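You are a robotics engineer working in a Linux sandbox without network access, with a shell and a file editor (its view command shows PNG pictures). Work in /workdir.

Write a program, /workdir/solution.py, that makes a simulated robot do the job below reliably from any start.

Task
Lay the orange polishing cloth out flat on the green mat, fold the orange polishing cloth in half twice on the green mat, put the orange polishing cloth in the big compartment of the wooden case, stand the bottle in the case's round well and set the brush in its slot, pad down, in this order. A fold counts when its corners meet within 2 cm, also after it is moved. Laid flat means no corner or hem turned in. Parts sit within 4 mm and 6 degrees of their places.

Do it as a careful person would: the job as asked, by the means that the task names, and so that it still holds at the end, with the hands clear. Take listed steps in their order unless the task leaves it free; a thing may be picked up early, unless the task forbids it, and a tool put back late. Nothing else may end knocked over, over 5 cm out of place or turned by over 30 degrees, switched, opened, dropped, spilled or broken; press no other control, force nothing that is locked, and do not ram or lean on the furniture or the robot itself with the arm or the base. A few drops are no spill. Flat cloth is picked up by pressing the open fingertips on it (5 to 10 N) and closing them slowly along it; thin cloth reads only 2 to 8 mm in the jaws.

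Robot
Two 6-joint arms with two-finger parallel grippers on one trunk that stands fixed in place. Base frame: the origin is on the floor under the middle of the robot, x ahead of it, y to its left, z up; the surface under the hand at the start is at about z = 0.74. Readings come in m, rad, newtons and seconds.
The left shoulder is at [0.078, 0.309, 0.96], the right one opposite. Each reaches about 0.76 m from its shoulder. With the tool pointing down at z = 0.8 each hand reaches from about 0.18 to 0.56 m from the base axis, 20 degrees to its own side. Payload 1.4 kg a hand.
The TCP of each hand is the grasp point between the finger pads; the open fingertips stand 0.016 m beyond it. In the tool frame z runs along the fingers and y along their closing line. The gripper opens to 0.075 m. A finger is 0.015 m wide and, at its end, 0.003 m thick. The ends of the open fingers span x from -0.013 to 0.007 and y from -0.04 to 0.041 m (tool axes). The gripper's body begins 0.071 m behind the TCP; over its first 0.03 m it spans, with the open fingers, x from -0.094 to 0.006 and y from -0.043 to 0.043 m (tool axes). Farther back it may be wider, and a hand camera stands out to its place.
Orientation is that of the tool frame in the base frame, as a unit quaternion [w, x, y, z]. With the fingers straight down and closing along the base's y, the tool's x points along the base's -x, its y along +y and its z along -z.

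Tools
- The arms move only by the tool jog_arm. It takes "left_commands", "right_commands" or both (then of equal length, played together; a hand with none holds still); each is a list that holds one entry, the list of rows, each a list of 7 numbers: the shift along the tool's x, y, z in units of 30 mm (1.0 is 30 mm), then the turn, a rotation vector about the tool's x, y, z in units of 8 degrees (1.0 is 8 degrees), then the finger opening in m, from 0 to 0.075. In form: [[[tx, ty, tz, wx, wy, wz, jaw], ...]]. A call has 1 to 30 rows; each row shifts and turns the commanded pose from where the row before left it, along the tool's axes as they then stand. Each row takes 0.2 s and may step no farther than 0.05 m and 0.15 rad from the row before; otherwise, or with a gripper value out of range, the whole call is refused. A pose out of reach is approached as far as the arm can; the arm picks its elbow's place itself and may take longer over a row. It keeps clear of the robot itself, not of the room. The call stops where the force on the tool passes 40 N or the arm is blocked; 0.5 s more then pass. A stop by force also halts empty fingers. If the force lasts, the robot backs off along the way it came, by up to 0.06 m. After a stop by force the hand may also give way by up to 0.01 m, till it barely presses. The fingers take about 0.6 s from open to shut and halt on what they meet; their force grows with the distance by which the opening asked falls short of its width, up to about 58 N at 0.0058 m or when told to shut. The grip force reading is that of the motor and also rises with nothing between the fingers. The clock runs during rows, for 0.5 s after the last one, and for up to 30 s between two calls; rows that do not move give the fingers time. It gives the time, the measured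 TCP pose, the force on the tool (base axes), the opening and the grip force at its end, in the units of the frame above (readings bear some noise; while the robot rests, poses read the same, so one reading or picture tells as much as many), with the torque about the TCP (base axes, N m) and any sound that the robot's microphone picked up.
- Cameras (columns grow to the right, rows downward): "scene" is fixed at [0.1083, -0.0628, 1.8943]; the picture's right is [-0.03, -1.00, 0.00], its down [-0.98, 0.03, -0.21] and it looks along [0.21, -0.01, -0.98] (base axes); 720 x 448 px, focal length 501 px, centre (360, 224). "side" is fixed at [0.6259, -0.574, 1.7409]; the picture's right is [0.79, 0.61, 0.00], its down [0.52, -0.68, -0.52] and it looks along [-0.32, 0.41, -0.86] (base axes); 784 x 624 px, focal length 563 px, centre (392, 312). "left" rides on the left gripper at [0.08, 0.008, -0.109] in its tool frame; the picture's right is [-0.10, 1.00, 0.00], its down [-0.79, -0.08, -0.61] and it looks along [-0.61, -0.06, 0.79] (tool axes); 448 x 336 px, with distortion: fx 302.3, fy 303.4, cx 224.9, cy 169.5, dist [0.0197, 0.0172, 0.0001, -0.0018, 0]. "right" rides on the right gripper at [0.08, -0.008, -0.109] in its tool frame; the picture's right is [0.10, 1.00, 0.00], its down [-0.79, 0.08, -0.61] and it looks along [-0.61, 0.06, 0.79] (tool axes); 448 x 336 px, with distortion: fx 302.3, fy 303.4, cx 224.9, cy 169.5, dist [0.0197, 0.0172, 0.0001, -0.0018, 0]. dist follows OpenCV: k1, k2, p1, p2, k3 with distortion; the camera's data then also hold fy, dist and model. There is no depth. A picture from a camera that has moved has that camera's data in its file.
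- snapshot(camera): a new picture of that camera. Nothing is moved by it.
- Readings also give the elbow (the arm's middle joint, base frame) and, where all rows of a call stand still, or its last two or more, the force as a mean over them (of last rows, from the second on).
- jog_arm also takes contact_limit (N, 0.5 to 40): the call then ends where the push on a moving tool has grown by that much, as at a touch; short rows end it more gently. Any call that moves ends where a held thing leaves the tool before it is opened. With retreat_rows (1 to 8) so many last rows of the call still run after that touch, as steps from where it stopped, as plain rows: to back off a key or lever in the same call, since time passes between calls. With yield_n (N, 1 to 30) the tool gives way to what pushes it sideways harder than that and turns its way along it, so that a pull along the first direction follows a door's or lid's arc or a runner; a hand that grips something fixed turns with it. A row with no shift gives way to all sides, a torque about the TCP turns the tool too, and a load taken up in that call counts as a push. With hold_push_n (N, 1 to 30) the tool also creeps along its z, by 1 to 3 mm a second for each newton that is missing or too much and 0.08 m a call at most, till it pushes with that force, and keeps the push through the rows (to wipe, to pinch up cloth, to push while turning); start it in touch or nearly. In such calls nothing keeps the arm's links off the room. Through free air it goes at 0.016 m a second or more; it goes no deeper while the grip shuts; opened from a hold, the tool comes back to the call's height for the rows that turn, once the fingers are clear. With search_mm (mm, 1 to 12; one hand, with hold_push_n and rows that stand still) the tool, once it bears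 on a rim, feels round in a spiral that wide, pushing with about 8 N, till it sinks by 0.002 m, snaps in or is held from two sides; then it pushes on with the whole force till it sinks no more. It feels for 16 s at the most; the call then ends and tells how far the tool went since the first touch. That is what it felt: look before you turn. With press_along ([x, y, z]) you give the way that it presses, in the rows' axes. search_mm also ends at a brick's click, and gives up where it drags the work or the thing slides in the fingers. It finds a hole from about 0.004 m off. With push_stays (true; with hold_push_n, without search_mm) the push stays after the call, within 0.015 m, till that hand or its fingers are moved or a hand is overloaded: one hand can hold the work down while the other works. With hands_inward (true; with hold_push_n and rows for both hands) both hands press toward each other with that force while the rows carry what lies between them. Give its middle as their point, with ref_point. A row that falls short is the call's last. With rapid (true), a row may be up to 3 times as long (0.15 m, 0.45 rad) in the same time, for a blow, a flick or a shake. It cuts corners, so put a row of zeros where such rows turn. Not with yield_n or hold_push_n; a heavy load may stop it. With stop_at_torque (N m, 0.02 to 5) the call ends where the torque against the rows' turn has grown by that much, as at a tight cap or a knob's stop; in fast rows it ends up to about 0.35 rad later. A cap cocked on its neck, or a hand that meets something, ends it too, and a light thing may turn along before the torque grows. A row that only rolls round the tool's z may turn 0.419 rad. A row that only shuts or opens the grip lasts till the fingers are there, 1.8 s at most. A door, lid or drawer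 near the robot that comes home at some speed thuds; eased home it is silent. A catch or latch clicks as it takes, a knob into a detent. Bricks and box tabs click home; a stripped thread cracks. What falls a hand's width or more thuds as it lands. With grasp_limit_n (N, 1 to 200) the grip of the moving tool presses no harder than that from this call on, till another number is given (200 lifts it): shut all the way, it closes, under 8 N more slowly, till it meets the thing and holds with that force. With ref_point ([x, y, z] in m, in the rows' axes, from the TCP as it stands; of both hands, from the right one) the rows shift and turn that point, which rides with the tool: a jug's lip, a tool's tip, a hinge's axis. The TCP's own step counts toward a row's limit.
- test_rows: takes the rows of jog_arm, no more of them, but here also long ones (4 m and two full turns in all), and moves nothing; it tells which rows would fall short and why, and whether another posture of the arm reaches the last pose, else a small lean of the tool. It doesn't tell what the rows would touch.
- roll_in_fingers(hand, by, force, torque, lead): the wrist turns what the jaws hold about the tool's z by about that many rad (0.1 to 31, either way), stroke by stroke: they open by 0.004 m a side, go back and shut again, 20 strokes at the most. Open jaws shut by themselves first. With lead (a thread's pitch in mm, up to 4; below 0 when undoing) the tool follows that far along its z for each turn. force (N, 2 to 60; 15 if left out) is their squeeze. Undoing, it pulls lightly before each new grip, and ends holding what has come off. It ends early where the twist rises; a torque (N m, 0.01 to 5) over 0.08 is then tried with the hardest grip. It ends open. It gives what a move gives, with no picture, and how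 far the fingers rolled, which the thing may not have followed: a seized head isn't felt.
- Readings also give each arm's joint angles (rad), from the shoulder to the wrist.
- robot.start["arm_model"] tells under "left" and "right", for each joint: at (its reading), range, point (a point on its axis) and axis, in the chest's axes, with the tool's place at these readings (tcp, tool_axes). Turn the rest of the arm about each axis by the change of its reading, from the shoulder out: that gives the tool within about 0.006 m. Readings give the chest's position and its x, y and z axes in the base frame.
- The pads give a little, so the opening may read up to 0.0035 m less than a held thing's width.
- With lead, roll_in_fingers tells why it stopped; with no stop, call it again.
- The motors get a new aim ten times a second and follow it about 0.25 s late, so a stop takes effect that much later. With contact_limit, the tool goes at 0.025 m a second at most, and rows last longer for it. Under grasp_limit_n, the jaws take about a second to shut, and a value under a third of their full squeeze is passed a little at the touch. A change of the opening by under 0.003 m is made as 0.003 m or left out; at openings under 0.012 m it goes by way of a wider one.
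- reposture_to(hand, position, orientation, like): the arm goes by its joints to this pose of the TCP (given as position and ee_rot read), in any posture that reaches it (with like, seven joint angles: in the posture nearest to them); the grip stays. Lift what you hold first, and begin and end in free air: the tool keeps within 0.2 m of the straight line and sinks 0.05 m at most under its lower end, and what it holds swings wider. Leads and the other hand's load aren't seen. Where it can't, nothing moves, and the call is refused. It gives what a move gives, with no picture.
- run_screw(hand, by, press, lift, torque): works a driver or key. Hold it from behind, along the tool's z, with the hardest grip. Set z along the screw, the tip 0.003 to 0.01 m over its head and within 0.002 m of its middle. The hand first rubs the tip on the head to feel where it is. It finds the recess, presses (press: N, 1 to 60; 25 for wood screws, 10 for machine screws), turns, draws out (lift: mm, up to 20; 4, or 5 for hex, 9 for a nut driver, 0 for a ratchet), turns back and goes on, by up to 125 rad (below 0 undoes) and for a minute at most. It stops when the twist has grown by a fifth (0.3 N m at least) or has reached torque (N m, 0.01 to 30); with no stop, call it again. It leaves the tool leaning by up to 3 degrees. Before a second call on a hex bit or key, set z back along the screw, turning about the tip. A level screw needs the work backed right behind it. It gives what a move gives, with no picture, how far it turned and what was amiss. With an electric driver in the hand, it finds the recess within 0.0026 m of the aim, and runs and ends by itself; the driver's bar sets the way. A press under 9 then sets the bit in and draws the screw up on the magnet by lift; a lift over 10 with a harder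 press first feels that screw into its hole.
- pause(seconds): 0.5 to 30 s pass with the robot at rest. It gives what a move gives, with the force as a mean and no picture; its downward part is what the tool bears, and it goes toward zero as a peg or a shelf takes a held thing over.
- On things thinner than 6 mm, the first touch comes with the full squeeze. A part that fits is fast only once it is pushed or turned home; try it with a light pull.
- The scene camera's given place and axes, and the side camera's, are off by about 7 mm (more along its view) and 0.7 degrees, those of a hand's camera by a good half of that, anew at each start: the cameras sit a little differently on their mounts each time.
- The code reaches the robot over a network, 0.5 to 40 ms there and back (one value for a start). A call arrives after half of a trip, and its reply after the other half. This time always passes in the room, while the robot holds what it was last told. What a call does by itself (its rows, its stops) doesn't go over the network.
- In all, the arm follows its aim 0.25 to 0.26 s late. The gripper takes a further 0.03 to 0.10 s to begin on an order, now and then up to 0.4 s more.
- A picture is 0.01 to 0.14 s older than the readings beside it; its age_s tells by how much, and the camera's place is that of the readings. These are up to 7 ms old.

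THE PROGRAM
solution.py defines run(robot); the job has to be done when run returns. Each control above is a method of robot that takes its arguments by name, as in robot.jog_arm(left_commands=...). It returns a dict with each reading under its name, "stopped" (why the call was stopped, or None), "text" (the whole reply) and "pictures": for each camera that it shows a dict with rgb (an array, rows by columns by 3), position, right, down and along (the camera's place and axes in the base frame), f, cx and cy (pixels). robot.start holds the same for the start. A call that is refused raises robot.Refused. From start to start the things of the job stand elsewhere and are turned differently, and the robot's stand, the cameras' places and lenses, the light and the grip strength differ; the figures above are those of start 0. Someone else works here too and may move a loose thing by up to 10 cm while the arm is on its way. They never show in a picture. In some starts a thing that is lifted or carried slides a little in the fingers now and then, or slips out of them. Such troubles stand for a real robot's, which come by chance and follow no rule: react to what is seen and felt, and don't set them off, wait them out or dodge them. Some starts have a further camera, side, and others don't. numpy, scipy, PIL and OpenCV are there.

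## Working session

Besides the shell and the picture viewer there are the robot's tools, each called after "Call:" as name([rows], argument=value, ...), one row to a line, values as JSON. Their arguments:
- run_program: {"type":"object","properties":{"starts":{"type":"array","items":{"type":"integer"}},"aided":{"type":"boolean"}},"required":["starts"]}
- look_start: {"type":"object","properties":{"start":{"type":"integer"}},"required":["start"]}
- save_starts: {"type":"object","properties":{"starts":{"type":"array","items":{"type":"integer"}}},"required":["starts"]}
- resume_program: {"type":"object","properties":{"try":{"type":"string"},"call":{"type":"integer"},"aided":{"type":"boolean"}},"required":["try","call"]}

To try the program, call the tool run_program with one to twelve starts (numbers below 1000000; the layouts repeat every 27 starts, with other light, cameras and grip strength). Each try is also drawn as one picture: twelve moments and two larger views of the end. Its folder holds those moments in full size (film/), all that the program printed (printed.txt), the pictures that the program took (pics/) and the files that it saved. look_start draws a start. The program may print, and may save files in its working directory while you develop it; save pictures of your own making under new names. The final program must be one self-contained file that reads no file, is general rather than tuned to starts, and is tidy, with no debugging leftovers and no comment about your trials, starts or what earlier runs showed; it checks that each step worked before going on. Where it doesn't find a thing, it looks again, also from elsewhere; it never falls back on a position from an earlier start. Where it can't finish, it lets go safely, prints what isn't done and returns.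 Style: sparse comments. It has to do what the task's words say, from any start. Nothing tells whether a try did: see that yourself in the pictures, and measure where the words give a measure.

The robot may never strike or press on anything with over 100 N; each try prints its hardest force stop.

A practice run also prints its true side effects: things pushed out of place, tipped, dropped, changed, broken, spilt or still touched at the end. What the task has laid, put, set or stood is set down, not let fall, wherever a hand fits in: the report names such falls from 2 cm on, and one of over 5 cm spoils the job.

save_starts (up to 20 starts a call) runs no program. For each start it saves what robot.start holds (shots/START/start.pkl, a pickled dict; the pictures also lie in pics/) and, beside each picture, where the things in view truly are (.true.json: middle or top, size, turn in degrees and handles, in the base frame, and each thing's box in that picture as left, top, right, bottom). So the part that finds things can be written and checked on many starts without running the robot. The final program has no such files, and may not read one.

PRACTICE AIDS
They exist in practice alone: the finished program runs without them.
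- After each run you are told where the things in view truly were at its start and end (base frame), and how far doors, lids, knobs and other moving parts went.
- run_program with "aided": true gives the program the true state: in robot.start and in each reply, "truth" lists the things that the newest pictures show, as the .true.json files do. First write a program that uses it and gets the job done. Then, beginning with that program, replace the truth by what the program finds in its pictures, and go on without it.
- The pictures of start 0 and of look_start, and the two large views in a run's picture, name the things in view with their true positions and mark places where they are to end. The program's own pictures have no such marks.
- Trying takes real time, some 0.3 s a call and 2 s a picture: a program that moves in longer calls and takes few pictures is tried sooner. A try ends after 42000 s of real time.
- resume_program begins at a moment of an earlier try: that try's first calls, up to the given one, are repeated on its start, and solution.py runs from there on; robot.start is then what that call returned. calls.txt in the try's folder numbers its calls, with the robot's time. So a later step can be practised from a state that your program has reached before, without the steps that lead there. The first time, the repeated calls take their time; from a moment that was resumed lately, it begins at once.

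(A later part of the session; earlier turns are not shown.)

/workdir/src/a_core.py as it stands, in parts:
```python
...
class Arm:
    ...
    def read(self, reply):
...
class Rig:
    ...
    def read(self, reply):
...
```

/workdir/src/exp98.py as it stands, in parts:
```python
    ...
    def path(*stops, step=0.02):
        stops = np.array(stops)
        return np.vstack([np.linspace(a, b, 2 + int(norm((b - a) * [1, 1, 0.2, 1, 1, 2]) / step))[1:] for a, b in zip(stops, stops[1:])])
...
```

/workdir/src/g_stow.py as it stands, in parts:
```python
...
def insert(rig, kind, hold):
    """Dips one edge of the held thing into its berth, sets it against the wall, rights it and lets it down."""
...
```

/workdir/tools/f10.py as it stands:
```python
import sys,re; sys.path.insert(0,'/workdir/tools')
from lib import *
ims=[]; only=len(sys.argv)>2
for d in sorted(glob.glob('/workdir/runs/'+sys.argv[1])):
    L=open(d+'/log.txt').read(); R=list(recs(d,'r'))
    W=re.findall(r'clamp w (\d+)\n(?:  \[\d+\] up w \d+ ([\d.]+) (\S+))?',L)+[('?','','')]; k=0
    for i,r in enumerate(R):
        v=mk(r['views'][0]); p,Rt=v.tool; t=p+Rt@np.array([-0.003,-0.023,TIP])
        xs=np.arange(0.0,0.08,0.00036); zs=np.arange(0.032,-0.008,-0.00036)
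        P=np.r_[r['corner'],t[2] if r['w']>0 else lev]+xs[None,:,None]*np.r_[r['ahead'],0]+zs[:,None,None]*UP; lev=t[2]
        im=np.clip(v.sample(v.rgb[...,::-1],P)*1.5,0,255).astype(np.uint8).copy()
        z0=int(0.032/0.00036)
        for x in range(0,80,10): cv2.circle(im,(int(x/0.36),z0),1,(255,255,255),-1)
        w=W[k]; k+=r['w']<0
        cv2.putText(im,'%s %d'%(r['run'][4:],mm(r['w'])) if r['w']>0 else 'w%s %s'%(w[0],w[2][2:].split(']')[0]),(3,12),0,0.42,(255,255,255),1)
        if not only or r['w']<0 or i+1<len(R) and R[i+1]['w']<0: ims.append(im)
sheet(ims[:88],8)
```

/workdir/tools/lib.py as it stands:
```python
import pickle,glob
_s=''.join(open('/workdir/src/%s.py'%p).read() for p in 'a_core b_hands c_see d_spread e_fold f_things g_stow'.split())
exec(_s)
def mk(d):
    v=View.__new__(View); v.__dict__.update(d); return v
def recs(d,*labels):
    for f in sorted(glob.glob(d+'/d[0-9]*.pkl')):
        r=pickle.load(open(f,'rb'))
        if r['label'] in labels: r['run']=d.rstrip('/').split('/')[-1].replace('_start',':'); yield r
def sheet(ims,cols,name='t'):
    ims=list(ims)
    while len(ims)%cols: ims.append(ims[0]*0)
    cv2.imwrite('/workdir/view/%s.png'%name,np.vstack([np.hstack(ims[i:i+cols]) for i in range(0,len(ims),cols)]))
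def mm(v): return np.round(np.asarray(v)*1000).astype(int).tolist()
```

Call:
run_program(starts=[108,109,116,128,117,124,131,110,122,113,147,134], aided=true)

```text
start 108: the program ran to its end; ended at 444 s after 303 calls; force stops 0; side effects: none; picture: runs/263_start108/film.png
truly, at the start (base frame, m): orange polishing cloth middle [0.447, -0.444, 0.756], its own corners [[0.411, -0.342, 0.741], [0.452, -0.416, 0.741], [0.53, -0.51, 0.741], [0.487, -0.414, 0.741]], 26% lying open; green mat top [0.475, -0.155, 0.74], turned -90.0 degrees; big compartment of the wooden case top [0.435, 0.198, 0.75], turned -90.0 degrees; cleaner bottle middle [0.5, 0.435, 0.789], turned -43.0 degrees; record brush middle [0.399, 0.332, 0.76], turned -81.0 degrees; cleaning job tray middle [0.435, 0.21, 0.747], turned -90.0 degrees; wooden case middle [0.435, 0.168, 0.758], turned -90.0 degrees
truly, at the end (base frame, m): orange polishing cloth middle [0.438, 0.185, 0.753], its own corners [[0.493, 0.122, 0.751], [0.491, 0.118, 0.752], [0.49, 0.118, 0.753], [0.493, 0.123, 0.75]], 26% lying open; green mat top [0.475, -0.155, 0.74], turned -90.0 degrees; big compartment of the wooden case top [0.435, 0.198, 0.75], turned -90.0 degrees; cleaner bottle middle [0.5, 0.435, 0.789], turned -43.0 degrees; record brush middle [0.399, 0.332, 0.76], turned -81.0 degrees; wooden case middle [0.435, 0.168, 0.758], turned -90.0 degrees; cleaning job tray middle [0.435, 0.21, 0.747], turned -90.0 degrees
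truly, parts that move: channel one fader slides from 0 (shut) to 70 (open) mm: 0 at the start, 0 to 0 on the way, 0 at the end; channel two fader slides from 0 (shut) to 70 (open) mm: 8 at the start, 8 to 8 on the way, 8 at the end; channel three fader slides from 0 (shut) to 70 (open) mm: 4 at the start, 4 to 4 on the way, 4 at the end; channel four fader slides from 0 (shut) to 70 (open) mm: 0 at the start, 0 to 0 on the way, 0 at the end

start 109: the program ran to its end; ended at 434 s after 286 calls; force stops 0; side effects: none; picture: runs/263_start109/film.png
truly, at the start (base frame, m): orange polishing cloth middle [0.497, -0.466, 0.757], its own corners [[0.425, -0.378, 0.741], [0.483, -0.442, 0.741], [0.597, -0.46, 0.741], [0.466, -0.53, 0.741]], 27% lying open; green mat top [0.525, -0.155, 0.74], turned -90.0 degrees; big compartment of the wooden case top [0.485, 0.198, 0.75], turned -90.0 degrees; cleaner bottle middle [0.554, 0.421, 0.789], turned 162.0 degrees; record brush middle [0.449, 0.332, 0.76], turned -81.0 degrees; cleaning job tray middle [0.485, 0.21, 0.747], turned -90.0 degrees; wooden case middle [0.485, 0.168, 0.758], turned -90.0 degrees
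truly, at the end (base frame, m): orange polishing cloth middle [0.49, 0.218, 0.757], its own corners [[0.553, 0.178, 0.751], [0.55, 0.176, 0.751], [0.546, 0.15, 0.758], [0.549, 0.148, 0.755]], 25% lying open; green mat top [0.525, -0.155, 0.74], turned -90.0 degrees; big compartment of the wooden case top [0.485, 0.2, 0.75], turned -90.0 degrees; cleaner bottle middle [0.554, 0.421, 0.789], turned 162.0 degrees; record brush middle [0.449, 0.332, 0.76], turned -81.0 degrees; wooden case middle [0.485, 0.17, 0.758], turned -90.0 degrees; cleaning job tray middle [0.485, 0.21, 0.747], turned -90.0 degrees
truly, parts that move: channel one fader slides from 0 (shut) to 70 (open) mm: 0 at the start, 0 to 0 on the way, 0 at the end; channel two fader slides from 0 (shut) to 70 (open) mm: 8 at the start, 8 to 8 on the way, 8 at the end; channel three fader slides from 0 (shut) to 70 (open) mm: 4 at the start, 4 to 4 on the way, 4 at the end; channel four fader slides from 0 (shut) to 70 (open) mm: 0 at the start, 0 to 0 on the way, 0 at the end; channel five fader slides from 0 (shut) to 70 (open) mm: 8 at the start, 8 to 8 on the way, 8 at the end

start 116: the program ran to its end; ended at 443 s after 264 calls; force stops 0; side effects: none; picture: runs/263_start116/film.png
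truly, at the start (base frame, m): orange polishing cloth middle [0.462, -0.385, 0.754], its own corners [[0.44, -0.281, 0.741], [0.469, -0.356, 0.741], [0.56, -0.476, 0.741], [0.374, -0.395, 0.741]], 35% lying open; green mat top [0.425, -0.055, 0.74], turned -90.0 degrees; big compartment of the wooden case top [0.385, 0.298, 0.75], turned -90.0 degrees; cleaner bottle middle [0.453, 0.543, 0.789], turned -13.0 degrees; record brush middle [0.349, 0.432, 0.76], turned -81.0 degrees; cleaning job tray middle [0.385, 0.31, 0.747], turned -90.0 degrees; wooden case middle [0.385, 0.268, 0.758], turned -90.0 degrees
truly, at the end (base frame, m): orange polishing cloth middle [0.359, -0.056, 0.746], its own corners [[0.323, -0.22, 0.752], [0.469, -0.132, 0.741], [0.424, 0.111, 0.742], [0.224, -0.008, 0.739]], 69% lying open; green mat top [0.425, -0.055, 0.74], turned -90.0 degrees; big compartment of the wooden case top [0.377, 0.372, 0.75], turned -83.0 degrees; cleaner bottle middle [0.453, 0.543, 0.789], turned -13.0 degrees; record brush middle [0.338, 0.474, 0.76], turned -81.0 degrees; wooden case middle [0.381, 0.342, 0.758], turned -83.0 degrees; cleaning job tray middle [0.381, 0.344, 0.747], turned -86.0 degrees; channel one fader middle [0.384, -0.697, 0.789], slid to 0.0 (shut 0.0, open 0.07); channel two fader middle [0.381, -0.728, 0.789], slid to 0.008 (shut 0.0, open 0.07); channel three fader middle [0.366, -0.755, 0.789], slid to 0.004 (shut 0.0, open 0.07); channel four fader middle [0.351, -0.781, 0.789], slid to 0.0 (shut 0.0, open 0.07); channel five fader middle [0.347, -0.812, 0.789], slid to 0.008 (shut 0.0, open 0.07)
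truly, parts that move: channel one fader slides from 0 (shut) to 70 (open) mm: 0 at the start, 0 to 0 on the way, 0 at the end; channel two fader slides from 0 (shut) to 70 (open) mm: 8 at the start, 8 to 8 on the way, 8 at the end; channel three fader slides from 0 (shut) to 70 (open) mm: 4 at the start, 4 to 4 on the way, 4 at the end; channel four fader slides from 0 (shut) to 70 (open) mm: 0 at the start, 0 to 0 on the way, 0 at the end; channel five fader slides from 0 (shut) to 70 (open) mm: 8 at the start, 8 to 8 on the way, 8 at the end; channel six fader slides from 0 (shut) to 70 (open) mm: 4 at the start, 4 to 4 on the way, 4 at the end

start 128: the program ran to its end; ended at 442 s after 252 calls; force stops 0; side effects: none; picture: runs/263_start128/film.png
truly, at the start (base frame, m): orange polishing cloth middle [0.439, -0.395, 0.749], its own corners [[0.407, -0.28, 0.741], [0.433, -0.361, 0.741], [0.535, -0.442, 0.739], [0.401, -0.453, 0.716]], 21% lying open; green mat top [0.425, -0.005, 0.74], turned -90.0 degrees; big compartment of the wooden case top [0.385, 0.348, 0.75], turned -90.0 degrees; cleaner bottle middle [0.468, 0.571, 0.789], turned 158.0 degrees; record brush middle [0.349, 0.482, 0.76], turned -81.0 degrees; cleaning job tray middle [0.385, 0.36, 0.747], turned -90.0 degrees; wooden case middle [0.385, 0.318, 0.758], turned -90.0 degrees
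truly, at the end (base frame, m): orange polishing cloth middle [0.407, 0.003, 0.746], its own corners [[0.373, -0.129, 0.741], [0.538, 0.039, 0.762], [0.335, 0.15, 0.741], [0.452, -0.039, 0.741]], 62% lying open; green mat top [0.425, -0.005, 0.74], turned -90.0 degrees; big compartment of the wooden case top [0.385, 0.348, 0.75], turned -90.0 degrees; cleaner bottle middle [0.468, 0.571, 0.789], turned 158.0 degrees; record brush middle [0.349, 0.482, 0.76], turned -81.0 degrees; cleaning job tray middle [0.385, 0.36, 0.747], turned -90.0 degrees; wooden case middle [0.385, 0.318, 0.758], turned -90.0 degrees; channel one fader middle [0.385, -0.647, 0.789], slid to 0.0 (shut 0.0, open 0.07); channel two fader middle [0.381, -0.678, 0.789], slid to 0.008 (shut 0.0, open 0.07); channel three fader middle [0.366, -0.705, 0.789], slid to 0.004 (shut 0.0, open 0.07); channel four fader middle [0.351, -0.731, 0.789], slid to 0.0 (shut 0.0, open 0.07); channel five fader middle [0.347, -0.762, 0.789], slid to 0.008 (shut 0.0, open 0.07); channel six fader middle [0.332, -0.788, 0.789], slid to 0.004 (shut 0.0, open 0.07); effect fader middle [0.317, -0.814, 0.789], slid to 0.0 (shut 0.0, open 0.07)
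truly, parts that move: channel one fader slides from 0 (shut) to 70 (open) mm: 0 at the start, 0 to 0 on the way, 0 at the end; channel two fader slides from 0 (shut) to 70 (open) mm: 8 at the start, 8 to 8 on the way, 8 at the end; channel three fader slides from 0 (shut) to 70 (open) mm: 4 at the start, 4 to 4 on the way, 4 at the end; channel four fader slides from 0 (shut) to 70 (open) mm: 0 at the start, 0 to 0 on the way, 0 at the end; channel five fader slides from 0 (shut) to 70 (open) mm: 8 at the start, 8 to 8 on the way, 8 at the end; channel six fader slides from 0 (shut) to 70 (open) mm: 4 at the start, 4 to 4 on the way, 4 at the end; effect fader slides from 0 (shut) to 70 (open) mm: 0 at the start, 0 to 0 on the way, 0 at the end

start 117: the program ran to its end; ended at 392 s after 258 calls; force stops 0; side effects: none; picture: runs/263_start117/film.png
truly, at the start (base frame, m): orange polishing cloth middle [0.479, -0.374, 0.756], its own corners [[0.497, -0.263, 0.741], [0.505, -0.345, 0.741], [0.541, -0.465, 0.741], [0.406, -0.353, 0.741]], 30% lying open; green mat top [0.525, -0.105, 0.74], turned -90.0 degrees; big compartment of the wooden case top [0.485, 0.248, 0.75], turned -90.0 degrees; cleaner bottle middle [0.486, 0.496, 0.789], turned -94.0 degrees; record brush middle [0.449, 0.382, 0.76], turned -81.0 degrees; cleaning job tray middle [0.485, 0.26, 0.747], turned -90.0 degrees; wooden case middle [0.485, 0.218, 0.758], turned -90.0 degrees
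truly, at the end (base frame, m): orange polishing cloth middle [0.497, 0.243, 0.753], its own corners [[0.56, 0.18, 0.754], [0.561, 0.191, 0.752], [0.56, 0.191, 0.751], [0.561, 0.187, 0.754]], 27% lying open; green mat top [0.525, -0.105, 0.74], turned -90.0 degrees; big compartment of the wooden case top [0.485, 0.248, 0.75], turned -90.0 degrees; cleaner bottle middle [0.486, 0.496, 0.789], turned -94.0 degrees; record brush middle [0.449, 0.382, 0.76], turned -81.0 degrees; wooden case middle [0.485, 0.218, 0.758], turned -90.0 degrees; cleaning job tray middle [0.485, 0.26, 0.747], turned -90.0 degrees; channel one fader middle [0.484, -0.748, 0.789], slid to 0.0 (shut 0.0, open 0.07)
truly, parts that move: channel one fader slides from 0 (shut) to 70 (open) mm: 0 at the start, 0 to 0 on the way, 0 at the end; channel two fader slides from 0 (shut) to 70 (open) mm: 8 at the start, 8 to 8 on the way, 8 at the end; channel three fader slides from 0 (shut) to 70 (open) mm: 4 at the start, 4 to 4 on the way, 4 at the end

start 124: the program ran to its end; ended at 441 s after 264 calls; force stops 0; side effects: none; picture: runs/263_start124/film.png
truly, at the start (base frame, m): orange polishing cloth middle [0.426, -0.453, 0.755], its own corners [[0.398, -0.351, 0.741], [0.427, -0.417, 0.741], [0.521, -0.516, 0.741], [0.377, -0.472, 0.741]], 26% lying open; green mat top [0.425, -0.105, 0.74], turned -90.0 degrees; big compartment of the wooden case top [0.385, 0.248, 0.75], turned -90.0 degrees; cleaner bottle middle [0.449, 0.489, 0.789], turned -152.0 degrees; record brush middle [0.349, 0.382, 0.76], turned -81.0 degrees; cleaning job tray middle [0.385, 0.26, 0.747], turned -90.0 degrees; wooden case middle [0.385, 0.218, 0.758], turned -90.0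 degrees
truly, at the end (base frame, m): orange polishing cloth middle [0.345, -0.102, 0.744], its own corners [[0.324, 0.049, 0.743], [0.252, -0.021, 0.741], [0.318, -0.261, 0.741], [0.284, -0.155, 0.741]], 49% lying open; green mat top [0.425, -0.105, 0.74], turned -90.0 degrees; big compartment of the wooden case top [0.385, 0.248, 0.75], turned -90.0 degrees; cleaner bottle middle [0.449, 0.489, 0.789], turned -152.0 degrees; record brush middle [0.349, 0.382, 0.76], turned -81.0 degrees; wooden case middle [0.385, 0.218, 0.758], turned -90.0 degrees; cleaning job tray middle [0.385, 0.26, 0.747], turned -90.0 degrees
truly, parts that move: channel one fader slides from 0 (shut) to 70 (open) mm: 0 at the start, 0 to 0 on the way, 0 at the end; channel two fader slides from 0 (shut) to 70 (open) mm: 8 at the start, 8 to 8 on the way, 8 at the end; channel three fader slides from 0 (shut) to 70 (open) mm: 4 at the start, 4 to 4 on the way, 4 at the end; channel four fader slides from 0 (shut) to 70 (open) mm: 0 at the start, 0 to 0 on the way, 0 at the end; channel five fader slides from 0 (shut) to 70 (open) mm: 8 at the start, 8 to 8 on the way, 8 at the end; channel six fader slides from 0 (shut) to 70 (open) mm: 4 at the start, 4 to 4 on the way, 4 at the end; effect fader slides from 0 (shut) to 70 (open) mm: 0 at the start, 0 to 0 on the way, 0 at the end

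start 131: the program ran to its end; ended at 481 s after 298 calls; force stops 0; side effects: none; picture: runs/263_start131/film.png
truly, at the start (base frame, m): orange polishing cloth middle [0.549, -0.384, 0.758], its own corners [[0.539, -0.275, 0.741], [0.559, -0.36, 0.741], [0.628, -0.461, 0.741], [0.475, -0.386, 0.741]], 28% lying open; green mat top [0.525, -0.105, 0.74], turned -90.0 degrees; big compartment of the wooden case top [0.485, 0.248, 0.75], turned -90.0 degrees; cleaner bottle middle [0.525, 0.476, 0.789], turned 106.0 degrees; record brush middle [0.449, 0.382, 0.76], turned -81.0 degrees; cleaning job tray middle [0.485, 0.26, 0.747], turned -90.0 degrees; wooden case middle [0.485, 0.218, 0.758], turned -90.0 degrees
truly, at the end (base frame, m): orange polishing cloth middle [0.486, 0.248, 0.754], its own corners [[0.524, 0.172, 0.765], [0.538, 0.179, 0.753], [0.537, 0.178, 0.752], [0.552, 0.202, 0.751]], 28% lying open; green mat top [0.525, -0.105, 0.74], turned -90.0 degrees; big compartment of the wooden case top [0.485, 0.248, 0.75], turned -90.0 degrees; cleaner bottle middle [0.525, 0.476, 0.789], turned 106.0 degrees; record brush middle [0.449, 0.382, 0.76], turned -81.0 degrees; wooden case middle [0.485, 0.218, 0.758], turned -90.0 degrees; cleaning job tray middle [0.485, 0.26, 0.747], turned -90.0 degrees; channel one fader middle [0.484, -0.748, 0.789], slid to 0.0 (shut 0.0, open 0.07)
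truly, parts that move: channel one fader slides from 0 (shut) to 70 (open) mm: 0 at the start, 0 to 0 on the way, 0 at the end; channel two fader slides from 0 (shut) to 70 (open) mm: 8 at the start, 8 to 8 on the way, 8 at the end; channel three fader slides from 0 (shut) to 70 (open) mm: 4 at the start, 4 to 4 on the way, 4 at the end; channel four fader slides from 0 (shut) to 70 (open) mm: 0 at the start, 0 to 0 on the way, 0 at the end

start 110: the program ran to its end; ended at 441 s after 236 calls; force stops 0; side effects: none; picture: runs/263_start110/film.png
truly, at the start (base frame, m): orange polishing cloth middle [0.508, -0.236, 0.757], its own corners [[0.471, -0.147, 0.741], [0.516, -0.216, 0.741], [0.597, -0.288, 0.741], [0.5, -0.174, 0.776]], 23% lying open; green mat top [0.525, -0.005, 0.74], turned -90.0 degrees; big compartment of the wooden case top [0.485, 0.348, 0.75], turned -90.0 degrees; cleaner bottle middle [0.54, 0.547, 0.789], turned 124.0 degrees; record brush middle [0.449, 0.482, 0.76], turned -81.0 degrees; cleaning job tray middle [0.485, 0.36, 0.747], turned -90.0 degrees; wooden case middle [0.485, 0.318, 0.758], turned -90.0 degrees
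truly, at the end (base frame, m): orange polishing cloth middle [0.501, -0.012, 0.743], its own corners [[0.449, 0.119, 0.741], [0.454, -0.115, 0.741], [0.588, -0.151, 0.741], [0.64, 0.088, 0.741]], 77% lying open; green mat top [0.525, -0.005, 0.74], turned -90.0 degrees; big compartment of the wooden case top [0.485, 0.348, 0.75], turned -90.0 degrees; cleaner bottle middle [0.54, 0.547, 0.789], turned 124.0 degrees; record brush middle [0.449, 0.482, 0.76], turned -81.0 degrees; cleaning job tray middle [0.485, 0.36, 0.747], turned -90.0 degrees; wooden case middle [0.485, 0.318, 0.758], turned -90.0 degrees; channel one fader middle [0.485, -0.648, 0.789], slid to 0.0 (shut 0.0, open 0.07); channel two fader middle [0.481, -0.678, 0.789], slid to 0.008 (shut 0.0, open 0.07); channel three fader middle [0.466, -0.705, 0.789], slid to 0.004 (shut 0.0, open 0.07); channel four fader middle [0.451, -0.731, 0.789], slid to 0.0 (shut 0.0, open 0.07); channel five fader middle [0.447, -0.762, 0.789], slid to 0.008 (shut 0.0, open 0.07); channel six fader middle [0.432, -0.788, 0.789], slid to 0.004 (shut 0.0, open 0.07)
truly, parts that move: channel one fader slides from 0 (shut) to 70 (open) mm: 0 at the start, 0 to 0 on the way, 0 at the end; channel two fader slides from 0 (shut) to 70 (open) mm: 8 at the start, 8 to 8 on the way, 8 at the end; channel three fader slides from 0 (shut) to 70 (open) mm: 4 at the start, 4 to 4 on the way, 4 at the end; channel four fader slides from 0 (shut) to 70 (open) mm: 0 at the start, 0 to 0 on the way, 0 at the end; channel five fader slides from 0 (shut) to 70 (open) mm: 8 at the start, 8 to 8 on the way, 8 at the end; channel six fader slides from 0 (shut) to 70 (open) mm: 4 at the start, 4 to 4 on the way, 4 at the end

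start 122: the program ran to its end; ended at 465 s after 310 calls; force stops 0; side effects: none; picture: runs/263_start122/film.png
truly, at the start (base frame, m): orange polishing cloth middle [0.465, -0.309, 0.757], its own corners [[0.476, -0.193, 0.741], [0.47, -0.289, 0.741], [0.515, -0.383, 0.744], [0.474, -0.254, 0.773]], 24% lying open; green mat top [0.525, -0.055, 0.74], turned -90.0 degrees; big compartment of the wooden case top [0.485, 0.298, 0.75], turned -90.0 degrees; cleaner bottle middle [0.523, 0.543, 0.789], turned -73.0 degrees; record brush middle [0.449, 0.432, 0.76], turned -81.0 degrees; cleaning job tray middle [0.485, 0.31, 0.747], turned -90.0 degrees; wooden case middle [0.485, 0.268, 0.758], turned -90.0 degrees
truly, at the end (base frame, m): orange polishing cloth middle [0.496, 0.303, 0.753], its own corners [[0.56, 0.261, 0.754], [0.559, 0.265, 0.751], [0.549, 0.23, 0.752], [0.556, 0.226, 0.751]], 31% lying open; green mat top [0.525, -0.055, 0.74], turned -90.0 degrees; big compartment of the wooden case top [0.485, 0.298, 0.75], turned -90.0 degrees; cleaner bottle middle [0.523, 0.543, 0.789], turned -73.0 degrees; record brush middle [0.449, 0.432, 0.76], turned -81.0 degrees; wooden case middle [0.485, 0.268, 0.758], turned -90.0 degrees; cleaning job tray middle [0.485, 0.31, 0.747], turned -90.0 degrees; channel one fader middle [0.484, -0.698, 0.789], slid to 0.0 (shut 0.0, open 0.07); channel two fader middle [0.481, -0.728, 0.789], slid to 0.008 (shut 0.0, open 0.07); channel three fader middle [0.466, -0.755, 0.789], slid to 0.004 (shut 0.0, open 0.07); channel four fader middle [0.451, -0.781, 0.789], slid to 0.0 (shut 0.0, open 0.07)
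truly, parts that move: channel one fader slides from 0 (shut) to 70 (open) mm: 0 at the start, 0 to 0 on the way, 0 at the end; channel two fader slides from 0 (shut) to 70 (open) mm: 8 at the start, 8 to 8 on the way, 8 at the end; channel three fader slides from 0 (shut) to 70 (open) mm: 4 at the start, 4 to 4 on the way, 4 at the end; channel four fader slides from 0 (shut) to 70 (open) mm: 0 at the start, 0 to 0 on the way, 0 at the end

start 113: the program ran to its end; ended at 487 s after 301 calls; force stops 0; side effects: none; picture: runs/263_start113/film.png
truly, at the start (base frame, m): orange polishing cloth middle [0.467, -0.252, 0.757], its own corners [[0.46, -0.149, 0.741], [0.478, -0.227, 0.741], [0.525, -0.346, 0.741], [0.504, -0.221, 0.75]], 23% lying open; green mat top [0.475, 0.045, 0.74], turned -90.0 degrees; big compartment of the wooden case top [0.435, 0.398, 0.75], turned -90.0 degrees; cleaner bottle middle [0.495, 0.646, 0.789], turned -20.0 degrees; record brush middle [0.399, 0.532, 0.76], turned -81.0 degrees; cleaning job tray middle [0.435, 0.41, 0.747], turned -90.0 degrees; wooden case middle [0.435, 0.368, 0.758], turned -90.0 degrees
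truly, at the end (base frame, m): orange polishing cloth middle [0.423, 0.005, 0.743], its own corners [[0.36, 0.126, 0.743], [0.385, -0.113, 0.744], [0.381, -0.098, 0.741], [0.36, 0.125, 0.741]], 48% lying open; green mat top [0.475, 0.045, 0.74], turned -90.0 degrees; big compartment of the wooden case top [0.435, 0.398, 0.75], turned -90.0 degrees; cleaner bottle middle [0.495, 0.646, 0.789], turned -20.0 degrees; record brush middle [0.399, 0.532, 0.76], turned -81.0 degrees; cleaning job tray middle [0.435, 0.41, 0.747], turned -90.0 degrees; wooden case middle [0.435, 0.368, 0.758], turned -90.0 degrees; channel one fader middle [0.435, -0.597, 0.789], slid to 0.0 (shut 0.0, open 0.07); channel two fader middle [0.431, -0.628, 0.789], slid to 0.008 (shut 0.0, open 0.07); channel three fader middle [0.416, -0.655, 0.789], slid to 0.004 (shut 0.0, open 0.07); channel four fader middle [0.401, -0.681, 0.789], slid to 0.0 (shut 0.0, open 0.07); channel five fader middle [0.397, -0.712, 0.789], slid to 0.008 (shut 0.0, open 0.07); channel six fader middle [0.382, -0.738, 0.789], slid to 0.004 (shut 0.0, open 0.07); effect fader middle [0.367, -0.764, 0.789], slid to 0.0 (shut 0.0, open 0.07); group fader middle [0.354, -0.796, 0.789], slid to 0.0 (shut 0.0, open 0.07); mixer effect mute button middle [0.385, -0.79, 0.787], slid to -0.0 (shut 0.0, open 0.002)
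truly, parts that move: channel one fader slides from 0 (shut) to 70 (open) mm: 0 at the start, 0 to 0 on the way, 0 at the end; channel two fader slides from 0 (shut) to 70 (open) mm: 8 at the start, 8 to 8 on the way, 8 at the end; channel three fader slides from 0 (shut) to 70 (open) mm: 4 at the start, 4 to 4 on the way, 4 at the end; channel four fader slides from 0 (shut) to 70 (open) mm: 0 at the start, 0 to 0 on the way, 0 at the end; channel five fader slides from 0 (shut) to 70 (open) mm: 8 at the start, 8 to 8 on the way, 8 at the end; channel six fader slides from 0 (shut) to 70 (open) mm: 4 at the start, 4 to 4 on the way, 4 at the end; effect fader slides from 0 (shut) to 70 (open) mm: 0 at the start, 0 to 0 on the way, 0 at the end; group fader slides from 0 (shut) to 70 (open) mm: 0 at the start, 0 to 0 on the way, 0 at the end

start 147: the program ran to its end; ended at 438 s after 308 calls; force stops 0; side effects: none; picture: runs/263_start147/film.png
truly, at the start (base frame, m): orange polishing cloth middle [0.416, -0.271, 0.757], its own corners [[0.419, -0.165, 0.741], [0.415, -0.247, 0.741], [0.467, -0.361, 0.741], [0.456, -0.253, 0.741]], 25% lying open; green mat top [0.475, -0.005, 0.74], turned -90.0 degrees; big compartment of the wooden case top [0.435, 0.348, 0.75], turned -90.0 degrees; cleaner bottle middle [0.472, 0.583, 0.789], turned -25.0 degrees; record brush middle [0.399, 0.482, 0.76], turned -81.0 degrees; cleaning job tray middle [0.435, 0.36, 0.747], turned -90.0 degrees; wooden case middle [0.435, 0.318, 0.758], turned -90.0 degrees
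truly, at the end (base frame, m): orange polishing cloth middle [0.445, 0.347, 0.755], its own corners [[0.51, 0.308, 0.753], [0.504, 0.28, 0.751], [0.5, 0.281, 0.752], [0.505, 0.292, 0.751]], 26% lying open; green mat top [0.475, -0.005, 0.74], turned -90.0 degrees; big compartment of the wooden case top [0.435, 0.348, 0.75], turned -90.0 degrees; cleaner bottle middle [0.472, 0.583, 0.789], turned -25.0 degrees; record brush middle [0.399, 0.482, 0.76], turned -81.0 degrees; wooden case middle [0.435, 0.318, 0.758], turned -90.0 degrees; cleaning job tray middle [0.435, 0.36, 0.747], turned -90.0 degrees; channel one fader middle [0.435, -0.647, 0.789], slid to 0.0 (shut 0.0, open 0.07); channel two fader middle [0.431, -0.678, 0.789], slid to 0.008 (shut 0.0, open 0.07); channel three fader middle [0.416, -0.705, 0.789], slid to 0.004 (shut 0.0, open 0.07); channel four fader middle [0.401, -0.731, 0.789], slid to 0.0 (shut 0.0, open 0.07); channel five fader middle [0.397, -0.762, 0.789], slid to 0.008 (shut 0.0, open 0.07); channel six fader middle [0.382, -0.788, 0.789], slid to 0.004 (shut 0.0, open 0.07)
truly, parts that move: channel one fader slides from 0 (shut) to 70 (open) mm: 0 at the start, 0 to 0 on the way, 0 at the end; channel two fader slides from 0 (shut) to 70 (open) mm: 8 at the start, 8 to 8 on the way, 8 at the end; channel three fader slides from 0 (shut) to 70 (open) mm: 4 at the start, 4 to 4 on the way, 4 at the end; channel four fader slides from 0 (shut) to 70 (open) mm: 0 at the start, 0 to 0 on the way, 0 at the end; channel six fader slides from 0 (shut) to 70 (open) mm: 4 at the start, 4 to 4 on the way, 4 at the end; effect fader slides from 0 (shut) to 70 (open) mm: 0 at the start, 0 to 0 on the way, 0 at the end; channel five fader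 slides from 0 (shut) to 70 (open) mm: 8 at the start, 8 to 8 on the way, 8 at the end

start 134: the program ran to its end; ended at 442 s after 246 calls; force stops 0; side effects: care cloth is still touched; picture: runs/263_start134/film.png
truly, at the start (base frame, m): orange polishing cloth middle [0.49, -0.536, 0.752], its own corners [[0.504, -0.432, 0.741], [0.511, -0.514, 0.741], [0.526, -0.588, 0.694], [0.519, -0.53, 0.752]], 20% lying open; green mat top [0.525, -0.155, 0.74], turned -90.0 degrees; big compartment of the wooden case top [0.485, 0.198, 0.75], turned -90.0 degrees; cleaner bottle middle [0.545, 0.332, 0.794], turned -75.0 degrees; record brush middle [0.449, 0.332, 0.76], turned -81.0 degrees; cleaning job tray middle [0.485, 0.21, 0.747], turned -90.0 degrees; wooden case middle [0.485, 0.168, 0.758], turned -90.0 degrees
truly, at the end (base frame, m): orange polishing cloth middle [0.498, -0.099, 0.745], its own corners [[0.452, -0.238, 0.751], [0.446, -0.008, 0.758], [0.584, 0.04, 0.741], [0.622, -0.211, 0.743]], 71% lying open; green mat top [0.525, -0.155, 0.74], turned -90.0 degrees; big compartment of the wooden case top [0.485, 0.198, 0.75], turned -90.0 degrees; cleaner bottle middle [0.545, 0.332, 0.794], turned -75.0 degrees; record brush middle [0.449, 0.332, 0.76], turned -81.0 degrees; wooden case middle [0.485, 0.168, 0.758], turned -90.0 degrees; cleaning job tray middle [0.485, 0.21, 0.747], turned -90.0 degrees
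truly, parts that move: channel one fader slides from 0 (shut) to 70 (open) mm: 0 at the start, 0 to 0 on the way, 0 at the end; channel two fader slides from 0 (shut) to 70 (open) mm: 8 at the start, 8 to 8 on the way, 8 at the end; channel three fader slides from 0 (shut) to 70 (open) mm: 4 at the start, 4 to 4 on the way, 4 at the end; channel four fader slides from 0 (shut) to 70 (open) mm: 0 at the start, 0 to 0 on the way, 0 at the end
```

```bash
cd /workdir; for s in 108 109 117 131 122 113 147; do echo == $s; grep -E "\] flat|free1|end opt|    ruck|    in |clamp|up w|laid2|lean|free2|wedged|\] bay|PACKED|setback|EXC" runs/263_start$s/log.txt | sed -e 's/ open .*//; s/ b \[.*//; s/  */ /g; s/ruck [0-9]* [0-9]* room/r/; s/setback fold_twice the right hand.*/MISS/' | tr '\n' '|'; echo; done; for s in 116 128 124 110 134; do echo == $s; grep -E "^\[|EXC|again" runs/263_start$s/log.txt | sed -e 's/ top .*//; s/^\[[0-9]* //; s/ open//' | tr '\n' '|'; echo; done
```

```text
== 108
[143 224s] flat| [160] free1 254/254 [[1,2,0],[-4,-252,6],[-5,-252,2]]| end option 5 0.07 toe z 0 base [1, 1, 2] par 2.4| r 3 at 35| r 6 at 51| in 51 [53, 20, 0]| clamp w 20| [184] up w 20 0.00 [[-30,-21,19],[-35,-12,20]]| setback fold2 the right hand did not get under both layers| end option 5 0.07 toe z 0 base [3, 4, 5] par 2.3| r 5 at 45| r 4 at 45| r 3 at 47| r 1 at 50| r 0 at 55| r 0 at 25| in 25 [31, 1, 0]| clamp w 0| setback fold2 the right hand did not get under both layers| end option 5 0.07 toe z 0 base [1, 3, 5] par 2.4| r 7 at 45| in 46 [48, 20, 0]| clamp w 20| [237] up w 20 0.00 [[-21,-27,24],[-26,-21,24]]| [240] laid2 22/52 [[1,2,0],[12,-9,44],[14,-16,47]]| lean -0.19| [242] free2 20/21 [[1,1,0],[7,18,6],[6,18,10]]| [288] wedged 0 w23 18/18 [[-2,1,0],[-18,3,0],[-17,4,1]]| [290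] bay 6/7 [[-1,0,1],[-5,2,2],[-5,3,3]]|[299 442s] PACKED True 6/7|
== 109
[127 198s] flat| setback fold_once the cloth was out of reach| [153] free1 257/257 [[-2,2,2],[1,-250,1],[1,-255,-1]]| end option 23 0.07 toe z 0 base [2, 2, 2] par 2.4| r 4 at 38| r 6 at 47| r 8 at 47| in 47 [48, 21, 0]| clamp w 20| [179] up w 20 0.00 [[-31,-23,16],[-42,-8,10]]| setback fold2 the right hand did not get under both layers| end option 17 0.07 toe z 0 base [-2, 4, 6] par 2.4| r 8 at 38| in 42 [42, 22, 0]| clamp w 20| [203] up w 20 0.00 [[-32,-16,23],[-37,-17,18]]| [206] laid2 17/46 [[-2,1,1],[0,-3,29],[2,-16,43]]| lean -0.18| [208] free2 23/28 [[-1,2,0],[4,23,11],[9,21,17]]| [254] wedged 0 w0 25/25 [[-1,-2,0],[-25,0,5],[-22,3,7]]| setback pack the left hand did not get under all layers| [271] wedged 0 w32 26/26 [[-1,-2,0],[-26,0,4],[-25,3,5]]| [273] bay 29/30 [[2,-3,0],[-27,1,4],[-25,3,7]]|[282 431s] PACKED True 30/31|
== 117
[129 196s] flat| [146] free1 257/257 [[-1,-4,0],[-1,-257,-2],[2,-250,-2]]| end option 4 0.07 toe z -2 base [1, 2, 2] par 2.4| r 7 at 37| in 37 [39, 19, -2]| clamp w 21| [168] up w 21 0.00 [[-31,-5,15],[-31,-6,22]]| setback fold2 the right hand did not get under both layers| end option 4 0.07 toe z -2 base [1, 2, 4] par 2.4| r 7 at 37| in 37 [38, 18, -2]| clamp w 21| [192] up w 21 0.00 [[-31,-2,20],[-34,-1,21]]| [195] laid2 15/33 [[-2,-3,1],[-12,-9,27],[-9,-10,30]]| lean -0.19| [197] free2 19/19 [[-2,-3,1],[-8,15,2],[-8,7,2]]| [243] wedged 0 w27 19/19 [[3,-2,0],[-16,-6,1],[-7,-8,1]]| [245] bay 12/12 [[0,0,1],[-12,-1,3],[-4,-1,3]]|[254 390s] PACKED True 11/11|
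== 131
[187 319s] flat| [204] free1 253/253 [[-1,-1,1],[-4,-252,0],[-2,-253,0]]| end option 3 0.07 toe z 0 base [1, 1, 1] par 2.2| r 3 at 45| r 5 at 50| r 5 at 51| r 8 at 47| in 48 [51, 20, 0]| clamp w 19| [232] up w 19 0.00 [[-31,-10,18],[-35,-10,10]]| [235] laid2 24/36 [[-2,-2,1],[2,-24,18],[2,-20,30]]| lean -0.18| [237] free2 30/34 [[-2,-2,1],[19,20,17],[-2,-2,4]]| [283] wedged 0 w26 35/37 [[2,-2,1],[-23,17,12],[5,-4,1]]| [285] bay 42/44 [[1,-1,1],[-7,13,12],[24,-15,-1]]|[294 479s] PACKED True 41/43|
== 122
[148 228s] flat| [165] free1 259/259 [[1,6,6],[-6,-249,0],[-6,-253,-1]]| end option 1 0.07 toe z 0 base [1, 1, 1] par 2.1| r 3 at 64| r 6 at 65| r 7 at 65| in 65 [67, 16, 0]| clamp w 16| setback fold2 the right hand did not get under both layers| end option 1 0.07 toe z 0 base [0, 2, 8] par 2.1| r 10 at 53| in 55 [56, 20, 0]| clamp w 18| [210] up w 16 1.00 [[-41,-101,-79],[-46,-10,16]]| setback fold2 the right hand did not get under both layers| end option 1 0.07 toe z 0 base [2, 4, 4] par 2.1| r 3 at 42| r 3 at 43| r 4 at 47| r 4 at 49| r 4 at 52| r 4 at 65| in 55 [55, 18, 1]| clamp w 22| [244] up w 22 0.00 [[-23,-8,26],[-38,-9,20]]| [247] laid2 44/52 [[0,6,4],[0,-33,28],[3,-38,31]]| lean -0.04| [249] free2 40/40 [[0,6,3],[8,39,0],[14,34,4]]| [295] wedged 0 w38 45/45 [[-6,0,3],[-44,8,0],[-39,14,1]]| [297] bay 39/39 [[-4,-2,2],[-39,2,-1],[-35,9,0]]|[306 462s] PACKED True 39/39|
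== 113
[220 362s] flat| [237] free1 255/255 [[0,1,3],[10,-247,8],[11,-254,0]]| end option 0 0.07 toe z 1 base [-8, -8, -8] par 2.2| r -6 at 51| r -6 at 51| r -6 at 51| r -6 at 51| r -6 at 50| r -6 at 51| in 53 [56, 17, 1]| clamp w 16| setback fold2 the right hand did not get under both layers| end option 0 0.07 toe z 0 base [0, 1, 2] par 2.2| r 3 at 36| r 2 at 37| r 2 at 40| r 1 at 40| r 2 at 42| r 2 at 42| in 43 [49, 19, 1]| clamp w 16| setback fold2 the right hand did not get under both layers|EXC <run_path>.Setback: the cloth lies askew [('main', 2463)]|
== 147
[129 184s] flat| [146] free1 256/256 [[-1,6,9],[-6,-245,1],[-5,-250,0]]| end option 0 0.07 toe z 0 base [1, 1, 1] par 2.2| r 1 at 62| r 7 at 36| in 36 [40, 20, 1]| clamp w 18| [170] up w 18 0.00 [[-29,-17,11],[-32,-8,12]]| setback fold2 the right hand did not get under both layers| end option 0 0.07 toe z 0 base [-1, 2, 5] par 2.2| r 7 at 37| in 39 [41, 25, 0]| clamp w 24| setback fold2 the right hand did not get under both layers| end option 0 0.07 toe z 0 base [1, 3, 5] par 2.2| r 6 at 42| r 5 at 44| r 2 at 48| r 1 at 50| r 2 at 54| r 2 at 57| in 25 [35, 4, 0]| clamp w 0| setback fold2 the right hand did not get under both layers| end option 0 0.07 toe z 0 base [2, 3, 7] par 2.2| r 8 at 41| in 42 [44, 23, 0]| clamp w 21| [242] up w 21 0.00 [[-21,-22,25],[-25,-22,24]]| [245] laid2 61/64 [[-1,6,5],[4,-41,38],[8,-55,24]]| lean 0.00| [247] free2 30/32 [[-1,6,5],[8,29,10],[8,24,11]]| [293] wedged 0 w28 29/29 [[-6,-1,2],[-29,4,0],[-26,6,2]]| [295] bay 28/28 [[15,-4,2],[-12,1,0],[-11,5,1]]|[304 435s] PACKED True 29/29|
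== 116
56s] cal|66s] free area 0.35 stray 24 0.35|110s] trail right far 0.254 0.42|148s]   hang 0.266 of 0.277 0.22|155s] folded 0.40|198s] free area 0.35 stray 45 0.38|215s] wiped 213 0.36 0.39|235s] wiped 15c 0.36 0.39|253s] wiped 126 0.38 0.41|254s] wiped 309 0.38 0.41|271s] wiped 45 0.41 0.45|297s] trail right far 0.284 0.56|320s]   hang 0.284 of 0.290 0.26|327s] folded 0.46|354s]   hang 0.204 of 0.209 0.17|358s]   lying 160 0.55|374s] free area 0.54 stray 13 0.56|390s] wiped 57 0.84 0.84|410s] wiped 6 0.39 0.50|430s] wiped 62c 0.86 0.86|430s] relay 1 0.86|EXC <run_path>.Failed: dev limit [('main', 2458), ('spread', 1495), ('relay', 1354), ('slide_near', 1342), ('survey', 1034), ('overview', 597)]|
== 128
57s] cal|67s] free area 0.18 stray 31 0.21|100s] trail right far 0.246 0.34|134s]   hang 0.279 of 0.287 0.23|146s] folded 0.44|167s]   hang 0.197 of 0.200 0.20|172s]   lying 58 0.34|187s] free area 0.29 stray 46 0.33|203s] wiped 27 0.33 0.35|222s] wiped -145c 0.42 0.44|239s] wiped 273 0.45 0.47|257s] wiped 186 0.46 0.47|276s] wiped 43c 0.47 0.48|303s] trail right far 0.400 0.47|330s]   hang 0.293 of 0.300 0.17|337s] folded 0.29|385s]   hang 0.163 of 0.160 0.20|390s]   lying 127 0.55|410s] free area 0.53 stray 45 0.55|426s] wiped 63 0.58 0.60|EXC <run_path>.Failed: dev limit [('main', 2458), ('spread', 1488), ('smooth', 1457), ('survey', 1034), ('overview', 597)]|
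== 124
55s] cal|65s] free area 0.24 stray 61 0.26|93s] trail right far 0.312 0.48|120s]   hang 0.297 of 0.300 0.23|130s] folded 0.49|176s] free area 0.43 stray 125 0.47|194s] wiped 207 0.45 0.50|211s] wiped 357 0.44 0.48|229s] wiped 138 0.45 0.50|230s] wiped 294 0.45 0.50|274s] trail right far 0.249 0.33|314s]   hang 0.290 of 0.298 0.17|321s] folded 0.44|376s]   hang 0.171 of 0.172 0.20|380s]   lying 48 0.35|393s] free area 0.38 stray 56 0.41|411s] wiped 264 0.45 0.46|430s] wiped 115c 0.46 0.49|EXC <run_path>.Failed: dev limit [('main', 2458), ('spread', 1488), ('smooth', 1456), ('park', 605), ('swing', 577), ('send', 535)]|
== 110
55s] cal|65s] free area 0.22 stray 58 0.23|88s] trail right far 0.262 0.34|122s]   hang 0.261 of 0.272 0.30|132s] folded 0.49|159s]   hang 0.204 of 0.205 0.21|163s]   lying 92 0.46|177s] free area 0.43 stray 85 0.47|193s] wiped 33 0.46 0.49|213s] wiped 201 0.46 0.49|231s] wiped 171 0.47 0.51|249s] wiped 230 0.48 0.52|270s] wiped 7c 0.65 0.68|286s] wiped 201 0.63 0.64|305s] wiped 159 0.66 0.69|322s] wiped 255 0.70 0.71|339s] wiped 87 0.84 0.86|356s] wiped 204 0.80 0.82|372s] wiped 57 0.83 0.85|372s] relay 0 0.85|400s]   hang 0.230 of 0.231 0.19|405s]   lying 162 0.77|422s] free area 0.72 stray 7 0.73|EXC <run_path>.Failed: dev limit [('main', 2458), ('spread', 1488), ('smooth', 1457), ('survey', 1034), ('overview', 597)]|
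== 134
52s] cal|62s] free area 0.17 stray 22 0.20|95s] trail right far 0.264 0.37|124s]   hang 0.240 of 0.246 0.21|131s] folded 0.35|140s] free area 0.33 stray 62 0.36|162s] wiped 354 0.64 0.66|181s] wiped 36 0.84 0.84|200s] wiped 351 0.88 0.88|218s] wiped 0 0.90 0.90|236s] wiped 207 0.92 0.91|236s]   stretch misfit 14 skew 17 0.91|251s]   stretch misfit 21 skew -22 0.94|264s]   stretch misfit 12 skew -3 0.98|280s] wiped 141 0.88 0.88|280s]   stretch misfit 21 skew 0 0.88|293s]   stretch misfit 16 skew -16 0.90|307s]   stretch misfit 19 skew 6 0.94|307s] relay 1 0.94|346s]   hang 0.209 of 0.215 0.14|350s]   lying 187 0.79|359s] over1 0.77|377s] free area 1.00 stray 19 0.99|393s] wiped 29 0.92 0.91|393s] relay 1 0.91|432s]   hang 0.209 of 0.213 0.15|437s]   lying 159 0.71|EXC <run_path>.Failed: dev limit [('main', 2458), ('spread', 1495), ('relay', 1363), ('lay_flat', 1214), ('release', 1133), ('let_go', 839), ('unclasp', 828), ('grip', 580), ('send', 535)]|
```

```bash
cd /workdir && cat > tools/f11.py <<'E'
import sys,re; sys.path.insert(0,'/workdir/tools')
from lib import *
ims=[]
for d in sorted(glob.glob('/workdir/runs/'+sys.argv[1])):
    L=open(d+'/log.txt').read(); R={r['n']:r for r in recs(d,'e','f')}
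    for m in re.finditer(r'\[(\d+)\] up .*\n  \[(\d+)\] laid2 +(\S+).*\n.*\n?  \[(\d+)\] free2 +(\S+)',L):
        for n,t in ((m[1],'up'),(m[2],m[3]),(m[4],m[5])):
            r=R[int(n)]; v=mk(r['views'][0]); im=(255*(v.rgb[10:210,90:380,::-1]/255.)**0.8).astype(np.uint8)[::-1,::-1].copy()
            cv2.putText(im,r['run'][4:]+' '+t,(3,12),0,0.45,(255,255,255),1); ims.append(im)
sheet(ims,6)
E
python3 tools/f11.py '263_*'; cp view/t.png view/u.png; python3 tools/f10.py '263_*' 1
```

```text
(no output)
```

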